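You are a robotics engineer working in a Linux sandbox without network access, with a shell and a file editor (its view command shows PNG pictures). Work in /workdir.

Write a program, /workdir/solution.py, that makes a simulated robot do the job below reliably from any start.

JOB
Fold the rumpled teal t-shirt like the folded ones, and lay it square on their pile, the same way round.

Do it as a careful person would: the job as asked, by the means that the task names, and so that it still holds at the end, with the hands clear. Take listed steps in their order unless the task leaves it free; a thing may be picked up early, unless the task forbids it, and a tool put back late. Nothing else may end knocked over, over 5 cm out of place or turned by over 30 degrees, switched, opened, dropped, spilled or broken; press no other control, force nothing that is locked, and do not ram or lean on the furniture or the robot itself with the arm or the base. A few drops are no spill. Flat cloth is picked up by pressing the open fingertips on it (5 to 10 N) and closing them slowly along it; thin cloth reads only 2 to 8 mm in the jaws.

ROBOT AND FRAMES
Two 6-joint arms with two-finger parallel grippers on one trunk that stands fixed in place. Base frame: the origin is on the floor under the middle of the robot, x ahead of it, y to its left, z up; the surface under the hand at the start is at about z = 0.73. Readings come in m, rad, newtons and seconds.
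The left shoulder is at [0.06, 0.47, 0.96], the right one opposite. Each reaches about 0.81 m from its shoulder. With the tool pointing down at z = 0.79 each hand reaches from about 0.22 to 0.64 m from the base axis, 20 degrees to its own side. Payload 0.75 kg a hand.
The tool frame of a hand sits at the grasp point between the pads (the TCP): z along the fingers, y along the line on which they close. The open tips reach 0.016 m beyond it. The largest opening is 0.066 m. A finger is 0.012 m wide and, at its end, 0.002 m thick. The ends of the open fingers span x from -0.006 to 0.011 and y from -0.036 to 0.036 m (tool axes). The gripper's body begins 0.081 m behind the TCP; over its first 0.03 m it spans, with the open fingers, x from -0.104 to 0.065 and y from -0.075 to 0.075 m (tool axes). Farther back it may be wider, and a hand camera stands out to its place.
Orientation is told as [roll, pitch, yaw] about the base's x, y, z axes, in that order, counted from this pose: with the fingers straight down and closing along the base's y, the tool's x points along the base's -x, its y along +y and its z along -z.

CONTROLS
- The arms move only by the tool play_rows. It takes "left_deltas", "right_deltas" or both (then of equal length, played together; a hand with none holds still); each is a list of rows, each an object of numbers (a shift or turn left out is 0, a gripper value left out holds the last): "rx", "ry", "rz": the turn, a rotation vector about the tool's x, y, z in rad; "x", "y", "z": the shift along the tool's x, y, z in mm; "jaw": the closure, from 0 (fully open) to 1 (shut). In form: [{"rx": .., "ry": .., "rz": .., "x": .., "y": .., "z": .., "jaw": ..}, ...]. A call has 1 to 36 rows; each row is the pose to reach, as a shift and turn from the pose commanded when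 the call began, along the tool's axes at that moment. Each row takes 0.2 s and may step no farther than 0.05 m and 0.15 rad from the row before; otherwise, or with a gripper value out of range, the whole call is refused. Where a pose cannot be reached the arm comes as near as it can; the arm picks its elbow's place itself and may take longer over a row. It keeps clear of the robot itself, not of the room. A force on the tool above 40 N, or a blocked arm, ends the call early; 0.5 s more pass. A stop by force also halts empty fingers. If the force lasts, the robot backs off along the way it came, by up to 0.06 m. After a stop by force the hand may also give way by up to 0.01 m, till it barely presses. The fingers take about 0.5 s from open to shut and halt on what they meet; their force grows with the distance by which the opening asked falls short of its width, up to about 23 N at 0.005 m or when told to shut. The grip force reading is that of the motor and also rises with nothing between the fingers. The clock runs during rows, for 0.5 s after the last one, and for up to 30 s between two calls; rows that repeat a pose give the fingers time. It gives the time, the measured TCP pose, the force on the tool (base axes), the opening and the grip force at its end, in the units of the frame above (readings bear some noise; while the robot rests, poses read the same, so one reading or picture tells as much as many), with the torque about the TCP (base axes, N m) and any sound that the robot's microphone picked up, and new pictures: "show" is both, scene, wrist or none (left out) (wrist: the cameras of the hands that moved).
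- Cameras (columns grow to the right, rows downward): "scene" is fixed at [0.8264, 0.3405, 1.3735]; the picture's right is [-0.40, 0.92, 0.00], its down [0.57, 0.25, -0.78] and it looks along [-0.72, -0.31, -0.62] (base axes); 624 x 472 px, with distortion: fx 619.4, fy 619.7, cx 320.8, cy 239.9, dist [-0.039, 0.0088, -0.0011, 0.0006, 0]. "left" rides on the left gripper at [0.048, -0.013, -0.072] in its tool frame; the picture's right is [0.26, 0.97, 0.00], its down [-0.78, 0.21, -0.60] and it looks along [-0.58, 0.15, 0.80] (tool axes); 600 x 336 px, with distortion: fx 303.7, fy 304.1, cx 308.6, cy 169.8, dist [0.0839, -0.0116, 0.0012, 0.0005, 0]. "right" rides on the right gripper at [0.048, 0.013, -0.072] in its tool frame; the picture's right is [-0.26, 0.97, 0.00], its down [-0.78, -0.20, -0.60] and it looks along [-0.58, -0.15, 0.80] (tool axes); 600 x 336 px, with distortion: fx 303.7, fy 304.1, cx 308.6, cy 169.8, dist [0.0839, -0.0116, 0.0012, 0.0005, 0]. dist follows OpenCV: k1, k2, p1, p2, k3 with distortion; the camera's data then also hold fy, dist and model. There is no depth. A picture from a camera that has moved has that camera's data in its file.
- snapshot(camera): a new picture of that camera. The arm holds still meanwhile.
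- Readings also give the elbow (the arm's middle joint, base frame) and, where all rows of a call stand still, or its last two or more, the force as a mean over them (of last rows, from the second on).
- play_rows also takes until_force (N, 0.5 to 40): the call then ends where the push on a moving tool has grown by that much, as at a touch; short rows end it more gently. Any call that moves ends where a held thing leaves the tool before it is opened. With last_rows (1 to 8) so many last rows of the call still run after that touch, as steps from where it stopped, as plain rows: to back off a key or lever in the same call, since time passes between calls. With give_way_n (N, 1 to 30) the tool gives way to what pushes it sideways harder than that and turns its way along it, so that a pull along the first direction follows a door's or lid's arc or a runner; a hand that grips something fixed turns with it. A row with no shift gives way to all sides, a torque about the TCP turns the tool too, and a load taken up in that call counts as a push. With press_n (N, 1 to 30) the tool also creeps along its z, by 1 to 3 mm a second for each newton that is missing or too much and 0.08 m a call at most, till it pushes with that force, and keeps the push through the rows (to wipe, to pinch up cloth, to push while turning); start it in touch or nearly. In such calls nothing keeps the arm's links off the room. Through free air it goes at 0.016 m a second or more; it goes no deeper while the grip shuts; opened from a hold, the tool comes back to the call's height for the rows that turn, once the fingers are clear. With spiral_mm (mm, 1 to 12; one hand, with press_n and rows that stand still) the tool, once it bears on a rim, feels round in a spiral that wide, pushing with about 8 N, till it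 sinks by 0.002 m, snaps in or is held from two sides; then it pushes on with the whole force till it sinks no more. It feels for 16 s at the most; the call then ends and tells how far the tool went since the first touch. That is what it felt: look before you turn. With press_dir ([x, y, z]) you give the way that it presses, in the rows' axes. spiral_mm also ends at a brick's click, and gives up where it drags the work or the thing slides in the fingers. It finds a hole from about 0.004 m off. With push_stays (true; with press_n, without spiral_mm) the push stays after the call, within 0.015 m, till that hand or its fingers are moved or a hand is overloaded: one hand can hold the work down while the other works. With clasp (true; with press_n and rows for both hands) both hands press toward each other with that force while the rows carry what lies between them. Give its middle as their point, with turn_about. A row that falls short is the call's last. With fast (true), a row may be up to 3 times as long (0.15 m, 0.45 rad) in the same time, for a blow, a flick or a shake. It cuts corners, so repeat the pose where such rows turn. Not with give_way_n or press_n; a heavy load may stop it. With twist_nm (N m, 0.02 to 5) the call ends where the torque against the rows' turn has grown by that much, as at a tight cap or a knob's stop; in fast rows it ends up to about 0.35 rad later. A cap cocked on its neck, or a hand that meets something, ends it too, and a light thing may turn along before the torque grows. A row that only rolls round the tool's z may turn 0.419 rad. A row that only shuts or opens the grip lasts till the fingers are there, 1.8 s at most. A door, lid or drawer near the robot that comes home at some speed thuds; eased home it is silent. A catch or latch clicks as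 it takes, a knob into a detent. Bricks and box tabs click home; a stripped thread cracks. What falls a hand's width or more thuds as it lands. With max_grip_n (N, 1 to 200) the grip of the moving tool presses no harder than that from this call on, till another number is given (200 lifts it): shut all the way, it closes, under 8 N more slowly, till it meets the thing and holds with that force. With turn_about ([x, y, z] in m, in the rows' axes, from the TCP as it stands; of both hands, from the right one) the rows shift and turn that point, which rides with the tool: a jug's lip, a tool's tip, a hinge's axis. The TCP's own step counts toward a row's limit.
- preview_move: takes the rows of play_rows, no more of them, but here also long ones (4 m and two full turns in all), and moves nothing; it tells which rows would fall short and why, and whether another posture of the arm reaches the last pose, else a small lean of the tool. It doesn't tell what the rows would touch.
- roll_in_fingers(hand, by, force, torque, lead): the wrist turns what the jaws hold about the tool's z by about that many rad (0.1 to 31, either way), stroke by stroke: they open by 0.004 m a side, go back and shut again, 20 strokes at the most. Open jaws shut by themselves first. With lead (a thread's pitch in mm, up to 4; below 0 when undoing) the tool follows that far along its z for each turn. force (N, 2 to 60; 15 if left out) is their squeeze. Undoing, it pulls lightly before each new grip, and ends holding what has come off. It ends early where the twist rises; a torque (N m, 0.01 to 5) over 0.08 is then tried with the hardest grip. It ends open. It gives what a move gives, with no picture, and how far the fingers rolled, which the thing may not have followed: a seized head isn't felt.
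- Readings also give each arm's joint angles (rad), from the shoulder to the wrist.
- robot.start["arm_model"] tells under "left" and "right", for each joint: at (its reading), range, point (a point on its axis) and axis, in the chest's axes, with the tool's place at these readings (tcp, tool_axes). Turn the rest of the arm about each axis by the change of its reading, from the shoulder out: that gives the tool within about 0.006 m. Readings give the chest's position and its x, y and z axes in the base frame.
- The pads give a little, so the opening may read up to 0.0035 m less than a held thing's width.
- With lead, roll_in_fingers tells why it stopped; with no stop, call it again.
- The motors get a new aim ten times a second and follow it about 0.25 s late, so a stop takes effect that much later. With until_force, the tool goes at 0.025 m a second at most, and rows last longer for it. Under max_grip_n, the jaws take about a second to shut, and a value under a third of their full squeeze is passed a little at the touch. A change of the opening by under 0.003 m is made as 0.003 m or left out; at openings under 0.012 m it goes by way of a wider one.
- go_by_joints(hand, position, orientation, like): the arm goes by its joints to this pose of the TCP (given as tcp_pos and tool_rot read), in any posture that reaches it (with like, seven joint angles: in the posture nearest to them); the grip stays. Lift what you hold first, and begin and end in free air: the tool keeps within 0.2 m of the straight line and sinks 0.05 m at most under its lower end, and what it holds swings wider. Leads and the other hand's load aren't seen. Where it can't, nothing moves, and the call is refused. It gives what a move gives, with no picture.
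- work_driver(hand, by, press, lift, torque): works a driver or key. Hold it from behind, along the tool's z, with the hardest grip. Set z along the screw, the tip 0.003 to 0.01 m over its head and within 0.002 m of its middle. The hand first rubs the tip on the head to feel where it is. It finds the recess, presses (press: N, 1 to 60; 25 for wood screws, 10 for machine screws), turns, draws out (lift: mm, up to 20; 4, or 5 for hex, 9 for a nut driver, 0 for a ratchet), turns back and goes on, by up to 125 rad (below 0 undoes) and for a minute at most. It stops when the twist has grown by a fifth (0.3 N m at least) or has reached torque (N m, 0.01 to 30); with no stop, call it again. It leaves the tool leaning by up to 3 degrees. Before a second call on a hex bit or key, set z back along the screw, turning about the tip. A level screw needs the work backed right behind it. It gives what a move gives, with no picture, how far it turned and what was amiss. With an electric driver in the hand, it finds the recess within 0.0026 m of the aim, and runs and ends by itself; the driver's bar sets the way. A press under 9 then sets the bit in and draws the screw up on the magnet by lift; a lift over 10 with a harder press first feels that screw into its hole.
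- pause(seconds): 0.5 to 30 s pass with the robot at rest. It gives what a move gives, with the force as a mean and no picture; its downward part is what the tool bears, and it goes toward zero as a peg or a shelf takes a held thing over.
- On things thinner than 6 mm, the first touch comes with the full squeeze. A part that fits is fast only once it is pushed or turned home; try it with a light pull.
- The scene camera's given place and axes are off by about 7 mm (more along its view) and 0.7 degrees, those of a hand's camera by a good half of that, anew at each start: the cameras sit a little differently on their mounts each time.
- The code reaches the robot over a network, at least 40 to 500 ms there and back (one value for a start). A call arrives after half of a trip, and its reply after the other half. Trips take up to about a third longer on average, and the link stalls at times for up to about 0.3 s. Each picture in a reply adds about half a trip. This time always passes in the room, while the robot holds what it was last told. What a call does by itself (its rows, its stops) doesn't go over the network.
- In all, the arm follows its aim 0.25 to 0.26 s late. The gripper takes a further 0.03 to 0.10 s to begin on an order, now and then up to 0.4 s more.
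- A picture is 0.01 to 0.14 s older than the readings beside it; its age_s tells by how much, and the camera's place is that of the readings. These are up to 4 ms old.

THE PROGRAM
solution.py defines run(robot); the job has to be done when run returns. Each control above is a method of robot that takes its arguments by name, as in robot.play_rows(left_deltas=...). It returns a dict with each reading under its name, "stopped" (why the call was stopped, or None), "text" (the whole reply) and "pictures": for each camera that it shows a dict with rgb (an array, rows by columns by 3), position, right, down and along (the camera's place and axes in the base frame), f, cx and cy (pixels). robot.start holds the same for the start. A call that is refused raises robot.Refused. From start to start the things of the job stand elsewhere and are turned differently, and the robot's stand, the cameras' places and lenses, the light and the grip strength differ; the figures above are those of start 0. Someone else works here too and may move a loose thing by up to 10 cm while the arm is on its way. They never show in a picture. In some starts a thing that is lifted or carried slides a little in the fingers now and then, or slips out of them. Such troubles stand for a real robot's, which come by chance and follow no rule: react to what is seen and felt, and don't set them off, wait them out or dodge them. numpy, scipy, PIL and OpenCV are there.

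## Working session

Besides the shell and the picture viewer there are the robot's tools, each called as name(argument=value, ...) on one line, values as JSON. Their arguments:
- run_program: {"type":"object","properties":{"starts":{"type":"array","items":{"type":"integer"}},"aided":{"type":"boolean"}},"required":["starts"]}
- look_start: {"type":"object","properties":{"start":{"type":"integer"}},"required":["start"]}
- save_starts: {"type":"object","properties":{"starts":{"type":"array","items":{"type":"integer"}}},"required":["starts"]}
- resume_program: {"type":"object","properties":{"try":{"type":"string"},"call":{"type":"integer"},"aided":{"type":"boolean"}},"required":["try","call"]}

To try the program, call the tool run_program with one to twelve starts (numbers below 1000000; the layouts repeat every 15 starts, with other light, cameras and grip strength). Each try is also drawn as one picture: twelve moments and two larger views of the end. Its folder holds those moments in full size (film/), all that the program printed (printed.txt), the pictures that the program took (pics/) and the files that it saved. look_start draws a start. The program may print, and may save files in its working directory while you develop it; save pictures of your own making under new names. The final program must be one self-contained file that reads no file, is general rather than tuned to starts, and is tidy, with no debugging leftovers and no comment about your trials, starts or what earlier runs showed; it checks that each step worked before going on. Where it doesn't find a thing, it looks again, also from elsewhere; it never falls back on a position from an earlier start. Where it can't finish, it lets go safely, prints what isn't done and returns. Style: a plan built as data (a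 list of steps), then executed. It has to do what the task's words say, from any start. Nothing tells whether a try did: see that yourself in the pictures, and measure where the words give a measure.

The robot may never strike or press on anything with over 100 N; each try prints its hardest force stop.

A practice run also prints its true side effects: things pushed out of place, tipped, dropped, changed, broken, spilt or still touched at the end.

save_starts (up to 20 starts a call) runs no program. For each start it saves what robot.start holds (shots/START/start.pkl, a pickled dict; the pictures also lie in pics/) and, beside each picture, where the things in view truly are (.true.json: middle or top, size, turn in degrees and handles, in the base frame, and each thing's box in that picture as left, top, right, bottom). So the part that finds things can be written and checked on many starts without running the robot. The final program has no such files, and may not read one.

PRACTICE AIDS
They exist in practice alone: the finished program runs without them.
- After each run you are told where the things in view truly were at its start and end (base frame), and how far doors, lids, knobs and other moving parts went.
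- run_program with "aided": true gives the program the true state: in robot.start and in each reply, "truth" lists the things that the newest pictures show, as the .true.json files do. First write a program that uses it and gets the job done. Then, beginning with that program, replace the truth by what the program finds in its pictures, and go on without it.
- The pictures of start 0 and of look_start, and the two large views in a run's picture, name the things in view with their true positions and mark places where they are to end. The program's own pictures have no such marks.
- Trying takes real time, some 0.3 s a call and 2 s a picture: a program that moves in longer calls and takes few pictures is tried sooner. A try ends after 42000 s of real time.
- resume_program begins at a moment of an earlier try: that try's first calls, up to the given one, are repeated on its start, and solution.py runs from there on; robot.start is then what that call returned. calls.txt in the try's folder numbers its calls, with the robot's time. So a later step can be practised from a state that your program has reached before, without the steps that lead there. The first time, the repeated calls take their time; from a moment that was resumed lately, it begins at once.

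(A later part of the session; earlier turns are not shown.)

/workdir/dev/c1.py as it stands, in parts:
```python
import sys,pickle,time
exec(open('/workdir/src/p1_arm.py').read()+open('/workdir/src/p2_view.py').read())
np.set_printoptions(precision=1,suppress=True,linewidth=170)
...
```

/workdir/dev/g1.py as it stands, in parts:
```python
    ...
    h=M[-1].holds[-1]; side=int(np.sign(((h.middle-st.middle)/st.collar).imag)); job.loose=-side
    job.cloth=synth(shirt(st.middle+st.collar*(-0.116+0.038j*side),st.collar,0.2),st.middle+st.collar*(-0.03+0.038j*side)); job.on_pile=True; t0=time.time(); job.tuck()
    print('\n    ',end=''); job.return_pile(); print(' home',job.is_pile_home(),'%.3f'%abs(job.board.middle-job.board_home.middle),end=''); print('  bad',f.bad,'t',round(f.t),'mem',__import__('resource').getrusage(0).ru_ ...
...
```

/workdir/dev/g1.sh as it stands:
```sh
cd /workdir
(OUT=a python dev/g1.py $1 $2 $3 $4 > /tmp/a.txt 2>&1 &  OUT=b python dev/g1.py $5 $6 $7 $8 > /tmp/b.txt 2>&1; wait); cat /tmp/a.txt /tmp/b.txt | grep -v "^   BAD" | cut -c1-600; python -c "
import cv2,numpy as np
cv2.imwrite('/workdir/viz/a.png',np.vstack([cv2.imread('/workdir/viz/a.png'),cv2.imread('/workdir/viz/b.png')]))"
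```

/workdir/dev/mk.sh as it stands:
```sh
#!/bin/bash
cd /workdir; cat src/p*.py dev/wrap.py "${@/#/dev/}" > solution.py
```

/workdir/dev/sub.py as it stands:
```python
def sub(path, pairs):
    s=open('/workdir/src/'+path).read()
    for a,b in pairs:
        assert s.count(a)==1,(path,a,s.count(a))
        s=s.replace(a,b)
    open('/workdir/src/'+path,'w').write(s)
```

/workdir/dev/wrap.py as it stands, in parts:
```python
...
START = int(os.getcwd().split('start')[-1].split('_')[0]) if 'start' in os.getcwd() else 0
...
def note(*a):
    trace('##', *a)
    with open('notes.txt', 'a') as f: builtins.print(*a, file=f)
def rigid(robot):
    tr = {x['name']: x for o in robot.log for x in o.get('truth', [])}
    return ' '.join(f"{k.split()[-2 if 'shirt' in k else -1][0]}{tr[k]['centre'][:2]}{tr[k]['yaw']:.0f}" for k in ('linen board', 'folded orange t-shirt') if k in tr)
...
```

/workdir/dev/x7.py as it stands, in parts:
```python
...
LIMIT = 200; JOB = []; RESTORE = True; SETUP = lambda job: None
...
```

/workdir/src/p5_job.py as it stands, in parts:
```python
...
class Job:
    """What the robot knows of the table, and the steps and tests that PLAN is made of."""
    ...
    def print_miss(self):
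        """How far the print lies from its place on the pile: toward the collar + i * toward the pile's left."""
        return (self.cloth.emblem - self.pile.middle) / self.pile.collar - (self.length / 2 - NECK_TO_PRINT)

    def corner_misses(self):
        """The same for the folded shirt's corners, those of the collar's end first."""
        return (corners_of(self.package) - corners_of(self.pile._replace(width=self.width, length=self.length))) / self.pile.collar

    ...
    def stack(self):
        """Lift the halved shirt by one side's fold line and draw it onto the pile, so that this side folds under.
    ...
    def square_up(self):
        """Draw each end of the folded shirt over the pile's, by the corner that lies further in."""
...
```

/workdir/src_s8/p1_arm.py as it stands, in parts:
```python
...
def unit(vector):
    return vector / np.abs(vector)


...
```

```bash
cd /workdir; cat > dev/y.py <<'E'
RESTORE = False; LIMIT = 150
def true_state(robot):
    tr = {x['name']: x for o in robot.log for x in o.get('truth', [])}
    if 'small teal t-shirt' not in tr: return ''
    O, T = tr['folded orange t-shirt'], tr['small teal t-shirt']; m = complex(*O['centre'][:2]); c = np.exp(1j*np.radians(O['yaw']+90))
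    loc = lambda p: (complex(*p[:2])-m)/c*1000
    return ' '.join([f'      T ctr {loc(T["centre"]):.0f} top {T["top_z"]} neck {loc(T["neck"]):.0f} C', *[f'{p:.0f}' for p in sorted((loc(p) for p in T['corners']), key=np.angle)], rigid(robot)])
def vary():
    global PLAN
    inner, look, ret = Job.fetch, Job.look, Job.return_pile
    def fetch(job):
        if job.on_pile: note('FETCH FROM PILE'); raise TimeoutError
        inner(job)
    def look2(job):
        look(job)
        if job.on_pile: note(true_state(job.body.robot), 'loose', job.loose, 'print', job.cloth.emblem and f'{job.print_miss()*1000:.0f}', *([f'{m:.0f}' for m in job.corner_misses()*1000] if job.package else []))
    once = []
    def ret2(job):
        if job.tucked and not once:
            once.append(1)
            if START in (151, 156, 158, 161, 163, 155):
                note('RESTACK'); job.stack(); return
            cm = Job.corner_misses; spoil = {153: (.012j, .012j), 157: (.012j, -.012j), 160: (-.012j, .012j), 162: (.012-.006j, .012-.006j), 154: (-.012+.006j, -.012+.006j), 164: (-.012j, -.012j)}[START]
            job.body.robot.tag = 'square'; note('SPOIL', spoil); job.corner_misses = lambda: np.repeat(spoil, 2)
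            try: job.square_up()
            finally: del job.corner_misses
            job.look()
            if job.package: note('SQUARE'); job.square_up()
            return
        ret(job)
    Job.fetch, Job.look = fetch, look2
    PLAN = [PLAN[0]._replace(act=fetch)] + PLAN[1:-1] + [PLAN[-1]._replace(act=ret2)]
E
sed -i 's/; job.on_pile=True; t0=time.time(); job.tuck()/; job.on_pile=True; t0=time.time(); job.tuck(); job.cloth=synth(box(st._replace(width=0.185,length=0.22)),st.middle+st.collar*-0.03); job.package=job.cloth.folded(st.collar*np.exp(0.01j))._replace(collar=st.collar*np.exp(0.1j)); job.square_up(); job.stack()/' dev/g1.py; ls runs | grep 011; bash dev/g1.sh 105 106 107 108 109 110 111 112
```

```text
011_start105
011_start106
011_start107
011_start108
011_start109
011_start110
011_start111
011_start112
011_start113
011_start114
011_start115
011_start116
<string>:43: RuntimeWarning: invalid value encountered in scalar divide
rim 3s 105 eff 2.2  2.9+5 (3s)  2.0+0 (6s)  2.5+10 (22s)
     <1832 0.54,-0.14 110> [Dr2 0.62,-0.17 46] <518 0.54,-0.14 110> [Pr1 0.71,-0.20 74] <615 0.54,-0.14 110> [Dr2 0.65,-0.15 79] <212 0.54,-0.14 110> [Dr4 0.55,-0.15 109] clear 0.039  3.9+2 (2s)  3.0+0 (0s)  34.8+0 (1s)   BAD row left 0 [ 0.564 -0.052  0.808] [-0.73  1.22  0.52 -0.41  0.73 -2.52] 0.598
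Traceback (most recent call last):
  File "/workdir/dev/g1.py", line 56, in <module>
    job.cloth=synth(shirt(st.middle+st.collar*(-0.116+0.038j*side),st.collar,0.2),st.middle+st.collar*(-0.03+0.038j*side)); job.on_pile=True; t0=time.time(); job.tuck(); job.cloth=synth(box(st._replace(width=0.185,length=0.22)),st.middle+st.collar*-0.03); job.package=job.cloth.folded(st.collar*np.exp(0.01j))._replace(collar=st.collar*np.exp(0.1j)); job.square_up(); job.stack()
                                                                                                                                                                                                                                                                                                                                                               ~~~~~~~~~~~~~^^
  File "<string>", line 1668, in square_up
  File "/workdir/dev/g1.py", line 23, in perform
    def perform(move,*a,**k): M.append(move); print('  %.1f+%.0f'%(move.effort,move.drawback),'(%.0fs)'%(time.time()-t0),end=''); P(move._replace(effort=0),*a,**k); job.views_from(OVERVIEWS)
                                                                                                                                  ~^^^^^^^^^^^^^^^^^^^^^^^^^^^^^^^^
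  File "<string>", line 1499, in perform
  File "<string>", line 1458, in let_go
  File "<string>", line 237, in move
ValueError: cannot convert float NaN to integer
<string>:43: RuntimeWarning: invalid value encountered in scalar divide
rim 3s 109 eff 1.0  1.4+7 (3s)  2.0+0 (6s)  2.3+19 (22s)
     <3585 0.40,-0.12 -14> [Dr1 0.64,-0.34 34] <2112 0.40,-0.12 -14> [Dr1 0.51,-0.27 17] <503 0.40,-0.12 -14> [Dr1 0.41,-0.16 -2] <9 0.40,-0.12 -14> [Dl1 0.39,-0.12 -10] <2 0.40,-0.12 -14> clear 0.042  3.3+3 (1s)  3.2+0 (0s)  0.1+0 (1s)Traceback (most recent call last):
  File "/workdir/dev/g1.py", line 56, in <module>
    job.cloth=synth(shirt(st.middle+st.collar*(-0.116+0.038j*side),st.collar,0.2),st.middle+st.collar*(-0.03+0.038j*side)); job.on_pile=True; t0=time.time(); job.tuck(); job.cloth=synth(box(st._replace(width=0.185,length=0.22)),st.middle+st.collar*-0.03); job.package=job.cloth.folded(st.collar*np.exp(0.01j))._replace(collar=st.collar*np.exp(0.1j)); job.square_up(); job.stack()
                                                                                                                                                                                                                                                                                                                                                               ~~~~~~~~~~~~~^^
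  File "<string>", line 1668, in square_up
  File "/workdir/dev/g1.py", line 23, in perform
    def perform(move,*a,**k): M.append(move); print('  %.1f+%.0f'%(move.effort,move.drawback),'(%.0fs)'%(time.time()-t0),end=''); P(move._replace(effort=0),*a,**k); job.views_from(OVERVIEWS)
                                                                                                                                  ~^^^^^^^^^^^^^^^^^^^^^^^^^^^^^^^^
  File "<string>", line 1499, in perform
  File "<string>", line 1458, in let_go
  File "<string>", line 237, in move
ValueError: cannot convert float NaN to integer
```

```bash
cd /workdir; python - <<'E'
exec(open('/workdir/dev/sub.py').read())
sub('p1_arm.py',[('return vector / np.abs(vector)','return vector / (np.abs(vector) + 1e-12)')])
E
grep -n "def square_up" -A 11 src/p5_job.py; bash dev/g1.sh 105 106 107 108 109 110 111 112
```

```text
476:    def square_up(self):
477-        """Draw each end of the folded shirt over the pile's, by the corner that lies further in."""
478-        package, pile = self.package, self.pile
479-        misses = self.corner_misses().reshape(2, 2).mean(1)
480-        ends = package.middle + package.collar * (np.array([package.length / 2 - 0.04, 0.03 - package.length / 2])
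481-                                                  - 1j * np.sign(misses.imag) * (package.width / 2 - 0.04))
482-        goals = ends - SQUARING_GAIN * pile.collar * misses
483-        self.perform(cheapest(plan_move(self.arms, [pinch, pinch._replace(z=pile.top + 0.03)], [goal, goal._replace(z=pile.top + 0.022)], pile=pile)
484-                              for pinch, goal in zip(pinches(*ends, pile.top), pinches(*goals, pile.top + 0.03))), TUCK_GRIP)
485-
486-    # -------------------------------------------------------- steps with the pile
487-
rim 3s 105 eff 2.2  2.9+5 (3s)  2.0+0 (6s)  2.5+10 (22s)
     <1832 0.54,-0.14 110> [Dr2 0.62,-0.17 46] <518 0.54,-0.14 110> [Pr1 0.71,-0.20 74] <615 0.54,-0.14 110> [Dr2 0.65,-0.15 79] <212 0.54,-0.14 110> [Dr4 0.55,-0.15 109] clear 0.039  3.9+2 (2s)  3.0+0 (1s)  34.8+0 (1s)   BAD row left 0 [ 0.564 -0.052  0.808] [-0.73  1.22  0.52 -0.41  0.73  0.62] 0.598
  73.6+3 (2s)   BAD row left 0 [ 0.585 -0.043  0.809] [-0.78  1.22  0.52  0.01  0.65 -0.02] 0.598

     [Pr1 0.66,-0.19 83] [Pr4 0.72,-0.28 64] [Dr1 0.76,-0.23 57] home True 0.003  bad 25 t 324 mem 364
rim 2s 106 eff 0.4  0.7+0 (3s)  1.1+0 (6s)  0.6+4 (20s)
     <559 0.44,-0.20 -47> [Dr1 0.39,-0.24 -22] <51 0.44,-0.20 -47> [Dl2 0.44,-0.20 -41] clear 0.027  5.8+0 (1s)  0.4+0 (0s)  0.2+0 (1s)  5.6+0 (1s)
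     [Pl3 0.41,-0.28 -16] [Pr1 0.42,-0.35 -5] home True 0.005  bad 0 t 251 mem 384
rim 2s 107 eff 0.1  0.3+0 (3s)  1.1+0 (5s)  1.0+6 (21s)
     <1868 0.42,-0.20 -57> [Dr1 0.39,-0.40 -26] <449 0.42,-0.20 -57> [Dr1 0.42,-0.33 -43] <125 0.42,-0.20 -57> [Pr1 0.42,-0.34 -45] <163 0.42,-0.20 -57> [Pr1 0.40,-0.21 -60] clear 0.031  0.9+0 (1s)  0.4+0 (0s)  0.4+0 (1s)  3.9+0 (2s)
     [Pr1 0.43,-0.36 -60] [Pr1 0.51,-0.47 -43] [Dr1 0.41,-0.39 -29] [Pr1 0.44,-0.50 -8] [Dr1 0.37,-0.50 4] home True 0.013  bad 0 t 332 mem 391
rim 3s 108 eff 0.0  0.4+0 (4s)  1.1+0 (6s)  1.0+8 (25s)
     <1969 0.44,-0.20 -45> [Dr1 0.42,-0.36 -10] <435 0.44,-0.20 -45> [Dr1 0.40,-0.25 -27] <49 0.44,-0.20 -45> [Dl2 0.43,-0.21 -42] clear 0.028  1.3+0 (1s)  0.4+0 (1s)  0.2+0 (1s)  6.3+0 (2s)
     [Pr1 0.47,-0.34 -50] [Pr1 0.52,-0.42 -41] [Pr2 0.49,-0.51 -11] [Dr1 0.41,-0.51 -0] home True 0.007  bad 0 t 315 mem 392
rim 3s 109 eff 1.0  1.4+7 (4s)  2.0+0 (6s)  2.4+19 (23s)
     <3585 0.40,-0.12 -14> [Dr1 0.64,-0.34 34] <2112 0.40,-0.12 -14> [Dr1 0.51,-0.27 17] <503 0.40,-0.12 -14> [Dr1 0.41,-0.16 -2] <9 0.40,-0.12 -14> [Dl1 0.39,-0.12 -10] <2 0.40,-0.12 -14> clear 0.042  3.3+3 (1s)  3.2+0 (1s)  0.1+0 (1s)  31.5+3 (2s)
     [Pl8 0.47,-0.21 13] [Pr1 0.57,-0.28 36] [Pr1 0.70,-0.38 43] [Pr1 0.79,-0.35 42] home True 0.011  bad 0 t 343 mem 364
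rim 3s 110 eff 0.2  0.5+0 (3s)  1.1+0 (5s)  1.0+7 (21s)
     <1900 0.42,-0.20 -57> [Dr1 0.39,-0.40 -25] <419 0.42,-0.20 -58> [Dr2 0.39,-0.27 -43] <26 0.42,-0.20 -58> [Pr1 0.42,-0.29 -48] <53 0.42,-0.20 -58> [Pr1 0.41,-0.21 -57] clear 0.029  0.9+0 (1s)  0.4+0 (1s)  0.4+0 (1s)  2.8+0 (2s)
     [Pr1 0.44,-0.32 -57] [Pr1 0.50,-0.42 -42] [Pr1 0.48,-0.51 -15] [Dr1 0.39,-0.50 -3] home True 0.010  bad 0 t 330 mem 384
rim 2s 111 eff 0.0  0.2+0 (3s)  1.1+0 (5s)  1.0+7 (20s)
     <1848 0.44,-0.20 -46> [Dr1 0.42,-0.37 -14] <440 0.44,-0.20 -46> [Dr1 0.40,-0.29 -25] <88 0.44,-0.20 -46> [Dr1 0.39,-0.25 -23] <57 0.44,-0.20 -46> [Dr1 0.42,-0.26 -30] <52 0.44,-0.20 -46> [Pr1 0.47,-0.30 -43] <141 0.44,-0.20 -46> [Pr1 0.44,-0.20 -51] clear 0.029  0.9+0 (1s)  0.6+0 (1s)  0.4+0 (1s)  1.9+1 (2s)
     [Pr1 0.48,-0.35 -54] [Pr1 0.51,-0.50 -56] [Dr1 0.46,-0.41 -42] [Pr1 0.42,-0.51 -11] [Dr1 0.38,-0.51 -4] home True 0.008  bad 0 t 364 mem 390
rim 3s 112 eff 5.2  5.8+8 (3s)  1.6+0 (6s)  3.9+20 (26s)
     <3488 0.42,-0.14 -12> [Dr1 0.63,-0.34 30] <1915 0.42,-0.14 -12> [Dr1 0.50,-0.26 13] <377 0.42,-0.14 -12> [Dr1 0.42,-0.18 -1] <31 0.42,-0.14 -12> [Dl1 0.42,-0.14 -9] clear 0.040  1.9+5 (1s)  1.3+0 (1s)  0.1+0 (1s)  23.0+4 (2s)
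     [Pl5 0.47,-0.21 8] [Pr1 0.57,-0.29 31] [Pr1 0.70,-0.35 44] [Pr1 0.77,-0.38 47] home True 0.010  bad 0 t 337 mem 394
```

```bash
cd /workdir; cp -r src src_s9; sed -i 's/^        if job.tucked and not once:/        if job.tucked and not once and job.loose:/' dev/y.py; bash dev/mk.sh x7.py y.py; python -c "import ast;ast.parse(open('solution.py').read())"
```

```text
(no output)
```

run_program(starts=[151,153,154,155,156,157,158,160,161,162,163,164], aided=true)

```text
start 151: the program ran to its end; ended at 697 s after 204 calls; force stops 1, the hardest at 58 N; side effects: none; picture: runs/039_start151/film.png
truly, at the start (base frame, m): small teal t-shirt middle [0.434, 0.141, 0.762], its own corners (two of the hem, then the upper outer ends) [[0.355, 0.149, 0.731], [0.428, 0.145, 0.731], [0.468, 0.035, 0.731], [0.392, 0.225, 0.731]], the middle of its top edge [0.514, 0.105, 0.735], 21% lying open; folded orange t-shirt middle [0.421, -0.362, 0.769], turned -91.0 degrees; folded yellow t-shirt middle [0.431, -0.36, 0.748], turned -94.0 degrees; linen board middle [0.426, -0.357, 0.734], turned -92.0 degrees
truly, at the end (base frame, m): small teal t-shirt middle [0.435, -0.369, 0.791], its own corners (two of the hem, then the upper outer ends) [[0.45, -0.333, 0.797], [0.525, -0.402, 0.783], [0.464, -0.349, 0.78], [0.481, -0.335, 0.78]], the middle of its top edge [0.558, -0.342, 0.773], 33% lying open
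truly, parts that move: coffee mill drawer slides from 0 (shut) to 70 (open) mm: -0 at the start, -0 to -0 on the way, -0 at the end
shake_out lay_flat halve draw_pile stack tuck return_pile RESTACK tuck return_pile Done: the sh

start 153: the program ran to its end; ended at 694 s after 192 calls; force stops 0; side effects: none; picture: runs/039_start153/film.png
truly, at the start (base frame, m): small teal t-shirt middle [0.379, 0.023, 0.762], its own corners (two of the hem, then the upper outer ends) [[0.301, 0.007, 0.731], [0.371, 0.025, 0.731], [0.442, -0.068, 0.731], [0.313, 0.091, 0.731]], the middle of its top edge [0.465, 0.012, 0.735], 21% lying open; folded orange t-shirt middle [0.409, -0.518, 0.769], turned -89.0 degrees; folded yellow t-shirt middle [0.419, -0.514, 0.748], turned -91.0 degrees; linen board middle [0.414, -0.513, 0.734], turned -90.0 degrees
truly, at the end (base frame, m): small teal t-shirt middle [0.397, -0.556, 0.782], its own corners (two of the hem, then the upper outer ends) [[0.368, -0.552, 0.781], [0.46, -0.617, 0.765], [0.431, -0.558, 0.78], [0.461, -0.546, 0.79]], the middle of its top edge [0.523, -0.528, 0.782], 29% lying open
truly, parts that move: coffee mill drawer slides from 0 (shut) to 70 (open) mm: -0 at the start, -0 to -0 on the way, -0 at the end
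shake_out lay_flat halve draw_pile stack tuck stack setback: a p tuck return_pile SPOIL (0.012 SQUARE return_pile Done: the sh

start 154: the program ran to its end; ended at 825 s after 232 calls; force stops 1, the hardest at 40 N; side effects: none; picture: runs/039_start154/film.png
truly, at the start (base frame, m): small teal t-shirt middle [0.448, -0.013, 0.762], its own corners (two of the hem, then the upper outer ends) [[0.386, -0.063, 0.731], [0.441, -0.014, 0.731], [0.546, -0.064, 0.731], [0.359, 0.017, 0.731]], the middle of its top edge [0.529, 0.017, 0.735], 21% lying open
truly, at the end (base frame, m): small teal t-shirt middle [0.779, -0.342, 0.785], its own corners (two of the hem, then the upper outer ends) [[0.785, -0.274, 0.792], [0.838, -0.319, 0.794], [0.774, -0.281, 0.783], [0.79, -0.316, 0.788]], the middle of its top edge [0.855, -0.265, 0.785], 29% lying open
truly, parts that move: coffee mill drawer slides from 0 (shut) to 70 (open) mm: -0 at the start, -0 to -0 on the way, -0 at the end; pepper mill crank turns from 0 (shut) to 360 (open) degrees: 0 at the start, 0 to 0 on the way, 0 at the end
shake_out lay_flat halve draw_pile stack tuck return_pile SPOIL ((-0.0 SQUARE stack tuck return_pile Done: the sh

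start 155: the program ran to its end; ended at 759 s after 193 calls; force stops 0; side effects: none; picture: runs/039_start155/film.png
truly, at the start (base frame, m): small teal t-shirt middle [0.391, 0.019, 0.762], its own corners (two of the hem, then the upper outer ends) [[0.316, -0.006, 0.731], [0.384, 0.02, 0.731], [0.465, -0.064, 0.731], [0.319, 0.079, 0.731]], the middle of its top edge [0.478, 0.018, 0.735], 21% lying open
truly, at the end (base frame, m): small teal t-shirt middle [0.366, -0.534, 0.794], its own corners (two of the hem, then the upper outer ends) [[0.343, -0.438, 0.783], [0.41, -0.588, 0.785], [0.399, -0.503, 0.781], [0.419, -0.493, 0.791]], the middle of its top edge [0.491, -0.534, 0.775], 31% lying open
truly, parts that move: coffee mill drawer slides from 0 (shut) to 70 (open) mm: -0 at the start, -0 to -0 on the way, -0 at the end
shake_out lay_flat halve draw_pile stack tuck return_pile RESTACK tuck return_pile Done: the sh

start 156: the program ran to its end; ended at 1261 s after 473 calls; force stops 1, the hardest at 60 N; side effects: none; picture: runs/039_start156/film.png
truly, at the start (base frame, m): small teal t-shirt middle [0.402, 0.015, 0.762], its own corners (two of the hem, then the upper outer ends) [[0.325, 0.035, 0.731], [0.396, 0.02, 0.731], [0.419, -0.094, 0.731], [0.373, 0.105, 0.731]], the middle of its top edge [0.475, -0.032, 0.735], 21% lying open; folded orange t-shirt middle [0.381, -0.512, 0.769], turned -91.0 degrees; folded yellow t-shirt middle [0.391, -0.51, 0.748], turned -94.0 degrees
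truly, at the end (base frame, m): small teal t-shirt middle [0.487, 0.081, 0.74], its own corners (two of the hem, then the upper outer ends) [[0.67, 0.074, 0.741], [0.458, -0.016, 0.734], [0.26, 0.153, 0.731], [0.672, 0.023, 0.74]], the middle of its top edge [0.428, -0.023, 0.752], 50% lying open
shake_out lay_flat halve fetch setback: a p fetch setback: a p fetch setback: a p fetch setback: a p fetch setback: a p fetch setback: a p fetch setback: a p fetch setback: a p fetch setback: a p fetch setback: a p fetch setback: a p fetch setback: a p fetch setback: a p fetch setback: a p draw_pile fetch fetch setback: a p fetch setback: a p fetch setback: a p fetch setback: a p fetch setback: a p fetch setback: a p fetch setback: a p fetch setback: a p fetch setback: a p fetch setback: a p fetch setback: a p fetch setback: a p draw_pile fetch fetch setback: a p fetch setback: a p fetch setback: a p Not done: fe

start 157: the program ran to its end; ended at 481 s after 131 calls; force stops 0; side effects: pile board was pushed out of place; picture: runs/039_start157/film.png
truly, at the start (base frame, m): small teal t-shirt middle [0.47, -0.016, 0.762], its own corners (two of the hem, then the upper outer ends) [[0.445, -0.091, 0.731], [0.464, -0.021, 0.731], [0.58, -0.005, 0.731], [0.378, -0.039, 0.731]], the middle of its top edge [0.521, 0.054, 0.735], 21% lying open
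truly, at the end (base frame, m): small teal t-shirt middle [0.47, -0.188, 0.795], its own corners (two of the hem, then the upper outer ends) [[0.423, -0.101, 0.781], [0.527, -0.153, 0.781], [0.526, -0.169, 0.783], [0.467, -0.187, 0.799]], the middle of its top edge [0.456, -0.063, 0.779], 28% lying open; folded orange t-shirt middle [0.472, -0.179, 0.769], turned 14.0 degrees; folded yellow t-shirt middle [0.463, -0.177, 0.748], turned 13.0 degrees; linen board middle [0.453, -0.176, 0.734], turned 19.0 degrees
truly, parts that move: coffee mill drawer slides from 0 (shut) to 70 (open) mm: -0 at the start, -0 to -0 on the way, -0 at the end; pepper mill crank turns from 0 (shut) to 360 (open) degrees: 0 at the start, 0 to 0 on the way, 0 at the end
shake_out lay_flat lay_flat halve draw_pile draw_pile stack tuck fetch FETCH FROM P TIME

start 158: the program ran to its end; ended at 660 s after 178 calls; force stops 0; side effects: none; picture: runs/039_start158/film.png
truly, at the start (base frame, m): small teal t-shirt middle [0.351, 0.192, 0.762], its own corners (two of the hem, then the upper outer ends) [[0.275, 0.168, 0.731], [0.343, 0.194, 0.731], [0.423, 0.108, 0.731], [0.279, 0.253, 0.731]], the middle of its top edge [0.437, 0.19, 0.735], 21% lying open; folded orange t-shirt middle [0.37, -0.31, 0.769], turned -89.0 degrees; folded yellow t-shirt middle [0.38, -0.306, 0.748], turned -91.0 degrees; linen board middle [0.375, -0.305, 0.734], turned -90.0 degrees
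truly, at the end (base frame, m): small teal t-shirt middle [0.389, -0.316, 0.793], its own corners (two of the hem, then the upper outer ends) [[0.453, -0.282, 0.786], [0.47, -0.347, 0.792], [0.42, -0.273, 0.787], [0.414, -0.27, 0.784]], the middle of its top edge [0.504, -0.323, 0.781], 29% lying open; folded orange t-shirt middle [0.393, -0.322, 0.769], turned -92.0 degrees; folded yellow t-shirt middle [0.404, -0.32, 0.748], turned -95.0 degrees; linen board middle [0.392, -0.309, 0.734], turned -96.0 degrees
truly, parts that move: coffee mill drawer slides from 0 (shut) to 70 (open) mm: -0 at the start, -0 to -0 on the way, -0 at the end
shake_out lay_flat halve draw_pile stack tuck return_pile RESTACK tuck return_pile setback: the fetch FETCH FROM P TIME

start 160: the program ran to its end; ended at 630 s after 164 calls; force stops 1, the hardest at 48 N; side effects: none; picture: runs/039_start160/film.png
truly, at the start (base frame, m): small teal t-shirt middle [0.431, 0.09, 0.762], its own corners (two of the hem, then the upper outer ends) [[0.356, 0.118, 0.731], [0.426, 0.096, 0.731], [0.436, -0.02, 0.731], [0.412, 0.183, 0.731]], the middle of its top edge [0.498, 0.036, 0.735], 21% lying open
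truly, at the end (base frame, m): small teal t-shirt middle [0.459, -0.403, 0.793], its own corners (two of the hem, then the upper outer ends) [[0.536, -0.389, 0.781], [0.547, -0.431, 0.781], [0.484, -0.402, 0.782], [0.486, -0.366, 0.781]], the middle of its top edge [0.559, -0.379, 0.788], 27% lying open
shake_out lay_flat halve draw_pile stack tuck return_pile SPOIL ((-0-0 SQUARE return_pile Done: the sh

start 161: the program ran to its end; ended at 751 s after 197 calls; force stops 2, the hardest at 49 N; side effects: none; picture: runs/039_start161/film.png
truly, at the start (base frame, m): small teal t-shirt middle [0.495, 0.141, 0.762], its own corners (two of the hem, then the upper outer ends) [[0.424, 0.105, 0.731], [0.488, 0.141, 0.731], [0.58, 0.07, 0.731], [0.414, 0.19, 0.731]], the middle of its top edge [0.581, 0.153, 0.735], 21% lying open; folded orange t-shirt middle [0.442, -0.314, 0.769], turned -91.0 degrees; folded yellow t-shirt middle [0.452, -0.313, 0.748], turned -94.0 degrees; linen board middle [0.448, -0.31, 0.734], turned -93.0 degrees
truly, at the end (base frame, m): small teal t-shirt middle [0.448, -0.319, 0.791], its own corners (two of the hem, then the upper outer ends) [[0.516, -0.278, 0.787], [0.526, -0.338, 0.781], [0.474, -0.303, 0.786], [0.464, -0.28, 0.78]], the middle of its top edge [0.568, -0.309, 0.78], 32% lying open
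fetch shake_out lay_flat halve setback: a p halve draw_pile stack tuck return_pile RESTACK tuck return_pile Done: the sh

start 162: the program ran to its end; ended at 730 s after 200 calls; force stops 0; side effects: none; picture: runs/039_start162/film.png
truly, at the start (base frame, m): small teal t-shirt middle [0.343, -0.004, 0.762], its own corners (two of the hem, then the upper outer ends) [[0.264, 0.002, 0.731], [0.337, 0.0, 0.731], [0.379, -0.109, 0.731], [0.299, 0.08, 0.731]], the middle of its top edge [0.423, -0.038, 0.735], 20% lying open; folded orange t-shirt middle [0.378, -0.515, 0.769], turned -90.0 degrees; folded yellow t-shirt middle [0.388, -0.512, 0.748], turned -93.0 degrees; linen board middle [0.383, -0.51, 0.734], turned -91.0 degrees
truly, at the end (base frame, m): small teal t-shirt middle [0.343, -0.517, 0.792], its own corners (two of the hem, then the upper outer ends) [[0.374, -0.482, 0.783], [0.434, -0.549, 0.784], [0.363, -0.496, 0.78], [0.359, -0.466, 0.785]], the middle of its top edge [0.454, -0.509, 0.787], 29% lying open
truly, parts that move: pepper mill crank turns from 0 (shut) to 360 (open) degrees: 0 at the start, 0 to 0 on the way, 0 at the end; coffee mill crank turns from 0 (shut) to 360 (open) degrees: -0 at the start, -0 to -0 on the way, -0 at the end
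shake_out lay_flat halve draw_pile stack tuck return_pile SPOIL ((0.01 SQUARE return_pile Done: the sh

start 163: the program ran to its end; ended at 586 s after 166 calls; force stops 0; side effects: none; picture: runs/039_start163/film.png
truly, at the start (base frame, m): small teal t-shirt middle [0.343, 0.196, 0.762], its own corners (two of the hem, then the upper outer ends) [[0.263, 0.198, 0.731], [0.336, 0.2, 0.731], [0.384, 0.094, 0.731], [0.294, 0.277, 0.731]], the middle of its top edge [0.425, 0.167, 0.735], 21% lying open; folded orange t-shirt middle [0.379, -0.308, 0.769], turned -90.0 degrees; folded yellow t-shirt middle [0.389, -0.305, 0.748], turned -93.0 degrees; linen board middle [0.384, -0.304, 0.734], turned -91.0 degrees
truly, at the end (base frame, m): small teal t-shirt middle [0.375, -0.315, 0.792], its own corners (two of the hem, then the upper outer ends) [[0.452, -0.274, 0.783], [0.44, -0.349, 0.785], [0.414, -0.281, 0.781], [0.408, -0.298, 0.791]], the middle of its top edge [0.491, -0.323, 0.781], 30% lying open; folded orange t-shirt middle [0.38, -0.314, 0.769], turned -90.0 degrees
truly, parts that move: coffee mill drawer slides from 0 (shut) to 70 (open) mm: -0 at the start, -0 to -0 on the way, -0 at the end; pepper mill crank turns from 0 (shut) to 360 (open) degrees: 0 at the start, 0 to 0 on the way, 0 at the end
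shake_out lay_flat halve draw_pile stack tuck return_pile RESTACK tuck return_pile Done: the sh

start 164: the program ran to its end; ended at 634 s after 158 calls; force stops 0; side effects: pile board was pushed out of place; picture: runs/039_start164/film.png
truly, at the start (base frame, m): small teal t-shirt middle [0.448, -0.113, 0.762], its own corners (two of the hem, then the upper outer ends) [[0.377, -0.147, 0.731], [0.441, -0.113, 0.731], [0.531, -0.186, 0.731], [0.368, -0.063, 0.731]], the middle of its top edge [0.534, -0.102, 0.735], 21% lying open; folded orange t-shirt middle [0.423, -0.559, 0.769], turned -90.0 degrees; folded yellow t-shirt middle [0.433, -0.557, 0.748], turned -93.0 degrees; linen board middle [0.428, -0.555, 0.734], turned -91.0 degrees
truly, at the end (base frame, m): small teal t-shirt middle [0.375, -0.196, 0.792], its own corners (two of the hem, then the upper outer ends) [[0.451, -0.229, 0.792], [0.367, -0.289, 0.785], [0.39, -0.204, 0.787], [0.409, -0.231, 0.784]], the middle of its top edge [0.416, -0.299, 0.782], 30% lying open; folded orange t-shirt middle [0.379, -0.212, 0.769], turned -148.0 degrees; folded yellow t-shirt middle [0.384, -0.217, 0.748], turned -151.0 degrees; linen board middle [0.386, -0.206, 0.734], turned -151.0 degrees
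truly, parts that move: pepper mill crank turns from 0 (shut) to 360 (open) degrees: 0 at the start, 0 to 0 on the way, 0 at the end
shake_out lay_flat halve draw_pile stack tuck return_pile SPOIL ((-0-0 SQUARE fetch FETCH FROM P TIME
```

```bash
cd /workdir; for s in 151 153 154 155 157 158; do echo == $s; sed -n '/^halve/,$p' runs/039_start$s/notes.txt | grep -v "^    pile\|slide \|^{" | cut -c1-210; done
```

```text
== 151
halve
    cost 0.6+4.2 [0.47+0.03j 0.43+0.2j ] [90. 26.]
    grip [0.006, 0.0047]
    held [0.003, 0.0027]
  [50] 18min A 0.076 half L 0.232 hw 0.165 0.166 bow 0.002 emb 0.002 over -0.002
draw_pile
  [104] 20min A 0.076 half L 0.232 hw 0.165 0.164 bow 0.001 emb 0.003 over -0.002
stack
    cost 4.9+0.5 [0.39+0.09j 0.35-0.28j] [116. 136.]
    grip [0.0042, 0.008]
    held [0.0037, 0.0041]
  [114] 27min A 0.046 pkg 0.232x0.219 out 0.018 off (-0.006-0.002j) 0.08
      T ctr -18-8j top 0.813 neck 95-41j C -103-112j 104-112j -11+183j -126+105j b[0.43, -0.207]-140 o[0.424, -0.215]-135 loose 1.0 print -12-35j -21+28j -3-16j 10-33j -8+11j
tuck
    cost 0.5+0.0 [0.45-0.16j 0.48-0.16j] [136. 136.]
    grip [0.0034, 0.0044]
    held [0.0032, 0.0042]
  [125] 31min A 0.042 pkg 0.196x0.228 out 0.004 off (0.007-0.008j) 0.05
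      T ctr -8-6j top 0.821 neck 110-3j C -82-110j 113-91j 95+92j -103+81j b[0.43, -0.207]-140 o[0.424, -0.216]-135 loose 1.0 print 7+3j 0+2j 11-6j 13-18j 3-10j
return_pile
RESTACK
    cost 11.0+0.5 [0.36-0.28j 0.36-0.29j] [138. 136.]
    grip [0.0048, 0.0052]
    held [0.0043, 0.005]
  [138] 41min A 0.050 pkg 0.236x0.237 out 0.016 off (0.008+0j) 0.03
      T ctr -8-1j top 0.813 neck 120-33j C -84-112j 113-119j 33+179j -99+127j b[0.43, -0.207]-140 o[0.424, -0.216]-135 loose 1.0 print 14-22j 7+28j 15-20j 9-28j 1+20j
tuck
    cost 0.5+0.0 [0.45-0.17j 0.46-0.14j] [136. 136.]
    grip [0.0084, 0.0045]
    held [0.0036, 0.0044]
  [149] 47min A 0.045 pkg 0.199x0.240 out 0.005 off (0.001-0.005j) 0.06
      T ctr -13-2j top 0.819 neck 111+9j C -88-105j 100-99j 99+100j -124+80j b[0.43, -0.207]-140 o[0.424, -0.215]-135 loose 1.0 print 0+16j -0+8j 12-3j 2-18j -10-7j
return_pile
  [203] 55min A 0.044 pkg 0.200x0.230 out 0.003 off (0.001-0.002j) 0.09
      T ctr -4-2j top 0.815 neck 121+9j C -66-115j 118-97j 105+103j -112+74j b[0.431, -0.36]-88 o[0.439, -0.366]-83 loose 0 print 19+11j -8+14j 9+2j 11-18j -7-7j
Done: the shirt lies folded on the pile.
== 153
halve
    cost 1.0+8.3 [0.42-0.02j 0.45+0.18j] [90.  2.]
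    grip [0.0067, 0.0082]
    held [0.0034, 0.0019]
  [51] 21min A 0.078 half L 0.237 hw 0.185 0.145 bow 0.005 emb 0.011 over 0.001
draw_pile
  [89] 23min A 0.077 half L 0.239 hw 0.183 0.147 bow 0.004 emb 0.010 over -0.001
stack
    cost 1.1+0.3 [0.37+0.09j 0.29-0.26j] [ 93. 121.]
    grip [0.0065, 0.006]
    held [0.0043, 0.0055]
  [99] 30min A 0.051 pkg 0.249x0.233 out 0.022 off (0.007-0.002j) 0.03
      T ctr -13-13j top 0.804 neck 112-38j C -103-125j 110-121j 4+188j -117+118j b[0.381, -0.202]-152 o[0.374, -0.207]-150 loose 1.0 print 5-45j 7+31j 13-29j 8-35j 1+25j
tuck
    cost 0.3+0.0 [0.42-0.18j 0.44-0.16j] [121. 121.]
    grip [0.0043, 0.0036]
    held [0.0043, 0.0036]
  [110] 35min A 0.045 pkg 0.207x0.240 out 0.005 off (0.006-0.011j) 0.10
      T ctr -21-16j top 0.821 neck 109+1j C -99-119j 102-102j 94+91j -129+75j b[0.381, -0.202]-152 o[0.374, -0.207]-150 loose 1.0 print 1-1j 0+10j 22-8j 11-33j -10-15j
stack
    cost 33.9+0.4 [0.28-0.25j 0.29-0.26j] [126. 121.]
    grip [0.0, 0.0048]
  setback: a pinch came up empty
    held [0.0, 0.0048]
  [121] 40min A 0.043 pkg 0.194x0.239 out 0.005 off (0.012-0.02j) -0.03
      T ctr -17-28j top 0.824 neck 113-26j C -94-122j 104-118j 97+77j -126+61j b[0.381, -0.202]-152 o[0.384, -0.21]-154 loose 1.0 print 14-14j 21-21j 14-27j 3-18j 10-13j
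tuck
    cost 0.3+0.0 [0.42-0.18j 0.43-0.15j] [120. 121.]
    grip [0.0065, 0.0067]
    held [0.006, 0.0046]
  [132] 47min A 0.044 pkg 0.200x0.238 out 0.010 off (0.006-0.006j) 0.01
      T ctr -28-14j top 0.818 neck 99+12j C -103-118j 90-101j 90+93j -138+68j b[0.381, -0.202]-152 o[0.385, -0.21]-154 loose 1.0 print -2+20j 10+1j 11-11j 1-13j -0-1j
return_pile
SPOIL (0.012j, 0.012j)
    cost 5.4+0.0 [0.32-0.24j 0.3 -0.25j] [121. 121.]
    grip [0.0026, 0.0038]
    held [0.0024, 0.0036]
  [142] 50min A 0.038 pkg 0.170x0.241 out 0.006 off (-0.001-0.023j) -0.03
      T ctr -20-56j top 0.816 neck 108-46j C -104-142j 101-125j 93+50j -128+27j b[0.389, -0.19]-151 o[0.394, -0.198]-154 loose 1.0 print -4-23j 8-36j 4-17j -9-11j -5-30j
SQUARE
    cost 0.2+0.0 [0.39-0.19j 0.42-0.18j] [119. 122.]
    grip [0.007, 0.006]
    held [0.0065, 0.0048]
  [153] 57min A 0.039 pkg 0.182x0.236 out 0.013 off -0.018j 0.02
      T ctr -24-42j top 0.816 neck 100-9j C -102-137j 95-118j 83+61j -130+43j b[0.389, -0.19]-151 o[0.394, -0.198]-154 loose 1.0 print -5+8j 2-19j 6-12j -2-17j -5-23j
return_pile
  [191] 61min A 0.036 pkg 0.164x0.235 out 0.005 off (-0.005-0.023j) 0.03
      T ctr -23-43j top 0.814 neck 102-13j C -102-137j 98-114j 77+65j -131+43j b[0.419, -0.506]-86 o[0.421, -0.513]-91 loose 0 print 9-19j -3-32j 1-7j -6-13j -11-38j
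Done: the shirt lies folded on the pile.
== 154
halve
    cost 3.3+19.3 [0.49-0.01j 0.45+0.22j] [89. 10.]
    grip [0.0045, 0.0067]
    held [0.0035, 0.003]
  [60] 20min A 0.076 half L 0.235 hw 0.158 0.167 bow 0.006 emb -0.002 over -0.002
draw_pile
  [102] 22min A 0.075 half L 0.236 hw 0.157 0.168 bow 0.008 emb -0.003 over -0.002
stack
    cost 6.7+3.3 [0.38+0.13j 0.37-0.22j] [102. 169.]
    grip [0.0085, 0.0053]
    held [0.0022, 0.0053]
  [112] 29min A 0.047 pkg 0.233x0.218 out 0.010 off (0.006+0.003j) 0.00
      T ctr 8+0j top 0.812 neck 122-28j C -90-107j 119-105j 36+195j -79+126j b[0.391, -0.117]-102 o[0.388, -0.126]-100 loose 1.0 print 17-29j -0+24j -0-17j 12-17j 12+24j
tuck
    cost 2.8+0.0 [0.4 -0.07j 0.39-0.04j] [169. 169.]
    grip [0.0035, 0.005]
    held [0.0032, 0.005]
  [123] 36min A 0.037 pkg 0.171x0.234 out 0.002 off (-0+0.011j) 0.05
      T ctr -4+15j top 0.824 neck 107+19j C -102-70j 117-59j 97+99j -115+88j b[0.391, -0.118]-102 o[0.388, -0.128]-100 loose 1.0 print 7+15j -3+7j 6+28j 3+15j -6-6j
return_pile
SPOIL ((-0.012+0.006j), (-0.012+0.006j))
    cost 11.4+0.0 [0.38-0.15j 0.39-0.17j] [172. 172.]
    grip [0.0035, 0.0043]
    held [0.0035, 0.004]
  [134] 43min A 0.036 pkg 0.170x0.241 out 0.003 off (0.008+0.002j) 0.09
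      T ctr 1+3j top 0.822 neck 114+4j C -78-84j 122-70j 100+86j -114+65j b[0.391, -0.118]-102 o[0.388, -0.128]-100 loose 1.0 print 11-8j 6+1j 20+24j 11+3j -4-20j
SQUARE
    cost 0.1+0.0 [0.39-0.12j 0.38-0.12j] [146. 137.]
    grip [0.0088, 0.0063]
    held [0.0083, 0.005]
  [144] 52min A 0.034 pkg 0.163x0.237 out 0.006 off (-0.004+0.001j) -0.02
      T ctr -13+5j top 0.824 neck 93-17j C -104-63j 101-87j 79+84j -113+92j b[0.391, -0.118]-102 o[0.388, -0.128]-99 loose 1.0 print -5+2j 1-15j -2+13j -8+17j -5-11j
stack
    cost 22.9+4.5 [0.36-0.18j 0.37-0.22j] [167. 169.]
    grip [0.006, 0.0065]
    held [0.0053, 0.006]
  [156] 59min A 0.046 pkg 0.223x0.218 out 0.014 off (0.003-0.014j) 0.04
      T ctr 7-14j top 0.814 neck 117-57j C -90-117j 120-120j 43+163j -75+118j b[0.391, -0.118]-102 o[0.388, -0.128]-99 loose 1.0 print 18-48j -8+6j 1-24j 14-34j 4-3j
tuck
    cost 3.0+0.0 [0.39-0.07j 0.38-0.04j] [169. 169.]
    grip [0.004, 0.005]
    held [0.0037, 0.005]
  [167] 62min A 0.037 pkg 0.167x0.237 out 0.003 off (0.002+0.004j) 0.12
      T ctr -4+37j top 0.821 neck 102+34j C -100-56j 119-51j 96+117j -111+132j b[0.389, -0.135]-100 o[0.386, -0.148]-97 loose 1.0 print 8-1j -6+5j 14+31j 9+2j -11-24j
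return_pile
  [231] 69min A 0.041 pkg 0.192x0.242 out 0.010 off (0.002+0.011j) 0.10
      T ctr -3+37j top 0.816 neck 105+34j C -99-55j 119-54j 97+120j -101+132j b[0.801, -0.355]-42 o[0.808, -0.365]-43 loose 0 print 17-8j -2+23j 16+24j 5+0j -13-1j
Done: the shirt lies folded on the pile.
== 155
halve
    cost 1.0+7.3 [0.43-0.04j 0.45+0.18j] [94.  2.]
    grip [0.0065, 0.0058]
    held [0.0031, 0.0034]
  [51] 20min A 0.079 hem half L 0.241 hw 0.161 0.170 bow 0.002 emb -0.004 over -0.002
draw_pile
  [114] 23min A 0.079 half L 0.240 hw 0.160 0.171 bow 0.001 emb -0.004 over -0.002
stack
    cost 1.0+0.3 [0.38+0.09j 0.31-0.27j] [ 90. 123.]
    grip [0.0065, 0.0061]
    held [0.0044, 0.0058]
  [124] 31min A 0.049 pkg 0.234x0.232 out 0.020 off (0.009-0.006j) 0.03
      T ctr -8-12j top 0.807 neck 116-40j C -100-122j 113-115j 8+185j -111+115j b[0.401, -0.215]-150 o[0.392, -0.219]-147 loose 1.0 print -1-44j 5+18j 13-22j 13-31j 5+10j
tuck
    cost 0.4+0.0 [0.44-0.18j 0.47-0.17j] [123. 123.]
    grip [0.0051, 0.0048]
    held [0.0044, 0.0044]
  [134] 38min A 0.041 pkg 0.188x0.229 out 0.004 off (0.007-0.005j) 0.05
      T ctr -7-2j top 0.82 neck 115-2j C -101-92j 110-87j 99+92j -117+72j b[0.401, -0.215]-150 o[0.391, -0.219]-147 loose 1.0 print 2-6j 0-2j 10+4j 13-8j 4-14j
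return_pile
RESTACK
    cost 6.5+0.4 [0.33-0.26j 0.32-0.28j] [125. 123.]
    grip [0.0075, 0.0061]
    held [0.0068, 0.0058]
  [144] 46min A 0.050 pkg 0.235x0.237 out 0.012 off (0.016-0.012j) -0.03
      T ctr 0-16j top 0.815 neck 120-54j C -93-116j 110-133j 86+110j -84+122j b[0.4, -0.215]-150 o[0.391, -0.219]-147 loose 1.0 print 6-50j 23+5j 14-37j 10-28j 18+13j
tuck
    cost 0.5+0.0 [0.44-0.19j 0.47-0.17j] [123. 123.]
    grip [0.0034, 0.0054]
    held [0.0031, 0.0044]
  [154] 52min A 0.043 pkg 0.198x0.226 out 0.009 off (0.011-0.012j) 0.03
      T ctr -6-14j top 0.825 neck 119-13j C -100-94j 106-111j 112+92j -104+76j b[0.4, -0.215]-150 o[0.391, -0.219]-147 loose 1.0 print 8-5j 5-7j 11-12j 17-18j 12-13j
return_pile
  [192] 58min A 0.043 pkg 0.200x0.222 out 0.009 off (0.014-0.011j) 0.02
      T ctr -5-15j top 0.823 neck 120-15j C -100-95j 106-112j 114+90j -102+76j b[0.377, -0.511]-92 o[0.371, -0.519]-90 loose 0 print 15-14j 7-6j 11-13j 21-17j 17-10j
Done: the shirt lies folded on the pile.
== 157
halve
    cost 0.6+6.6 [0.47+0.j   0.47+0.02j] [92. 18.]
    grip [0.0059, 0.0049]
    held [0.0029, 0.004]
  [59] 22min A 0.075 hem half L 0.231 hw 0.152 0.173 bow 0.002 emb -0.000 over -0.002
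draw_pile
  [105] 25min A 0.075 half L 0.231 hw 0.159 0.166 bow 0.002 emb 0.006 over -0.002
draw_pile
  [111] 25min A 0.075 half L 0.230 hw 0.160 0.166 bow 0.002 emb 0.002 over -0.002
stack
    cost 3.2+3.9 [0.37+0.07j 0.38-0.21j] [107. 104.]
    grip [0.0059, 0.0049]
    held [0.0044, 0.0046]
  [121] 30min A 0.049 pkg 0.265x0.222 out 0.023 off (0.011-0.021j) -0.03
      T ctr -2-5j top 0.811 neck 117+19j C -96-124j 9-194j 108+106j -101+102j b[0.453, -0.176]19 o[0.471, -0.179]14 loose -1.0 print 5+36j 11+15j 4-64j 11-58j 18+21j
tuck
    cost 3.3+0.0 [0.52-0.17j 0.54-0.17j] [105. 104.]
    grip [0.0046, 0.0036]
    held [0.004, 0.0032]
  [131] 37min A 0.037
      T ctr -8+4j top 0.826 neck 116-13j C -102-80j 102-86j 98+91j -100+83j b[0.453, -0.176]19 o[0.472, -0.179]14 loose -1.0 print None
fetch
FETCH FROM PILE
TIME
== 158
halve
    cost 0.6+3.5 [0.41+0.04j 0.41+0.22j] [87. 26.]
    grip [0.0033, 0.0033]
    held [0.003, 0.003]
  [50] 20min A 0.076 hem half L 0.230 hw 0.165 0.163 bow 0.002 emb 0.004 over -0.002
draw_pile
  [98] 22min A 0.076 half L 0.231 hw 0.163 0.164 bow 0.002 emb 0.004 over -0.002
stack
    cost 5.6+1.0 [0.37+0.12j 0.38-0.26j] [113. 137.]
    grip [0.007, 0.0063]
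    held [0.0044, 0.0059]
  [108] 29min A 0.045 pkg 0.235x0.210 out 0.014 off (-0.007-0.003j) 0.02
      T ctr -14-12j top 0.814 neck 99-44j C -99-112j 104-115j 25+141j -116+110j b[0.459, -0.178]-139 o[0.453, -0.186]-133 loose 1.0 print -4-44j -20+20j -16-23j 5-27j 1+17j
tuck
    cost 0.5+0.0 [0.48-0.13j 0.5 -0.12j] [137. 137.]
    grip [0.0081, 0.0056]
    held [0.0041, 0.0052]
  [118] 38min A 0.041 pkg 0.198x0.214 out 0.006 off (0.004-0.008j) 0.03
      T ctr -7-7j top 0.82 neck 107-9j C -89-103j 103-101j 89+94j -114+80j b[0.459, -0.178]-139 o[0.453, -0.186]-133 loose 1.0 print 3-10j -8-1j -1-8j 16-15j 9-9j
return_pile
RESTACK
    cost 5.2+1.6 [0.39-0.25j 0.39-0.27j] [139. 137.]
    grip [0.007, 0.0052]
    held [0.007, 0.0048]
  [128] 45min A 0.046 pkg 0.234x0.209 out 0.016 off (0.005-0.002j) 0.01
      T ctr 1-1j top 0.809 neck 117-33j C -95-110j 121-108j 38+165j -98+124j b[0.459, -0.179]-139 o[0.45, -0.19]-135 loose 1.0 print 13-39j -7+20j -5-22j 18-24j 15+18j
tuck
    cost 0.7+0.0 [0.49-0.14j 0.5 -0.12j] [137. 137.]
    grip [0.0048, 0.007]
    held [0.0044, 0.0041]
  [138] 51min A 0.040 pkg 0.190x0.217 out 0.004 off (0.002-0.001j) 0.02
      T ctr -5+6j top 0.818 neck 110+3j C -97-84j 112-86j 95+99j -118+82j b[0.459, -0.179]-139 o[0.45, -0.19]-134 loose 1.0 print 10-5j -6+0j -3+2j 11-2j 8-4j
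return_pile
  setback: the pile cannot be made out
  [178] 56min A 0.041
      T ctr -4+6j top 0.818 neck 111+3j C -96-84j 113-87j 96+99j -117+82j b[0.392, -0.309]-96 o[0.393, -0.322]-92 loose 0 print None
fetch
FETCH FROM PILE
TIME
```

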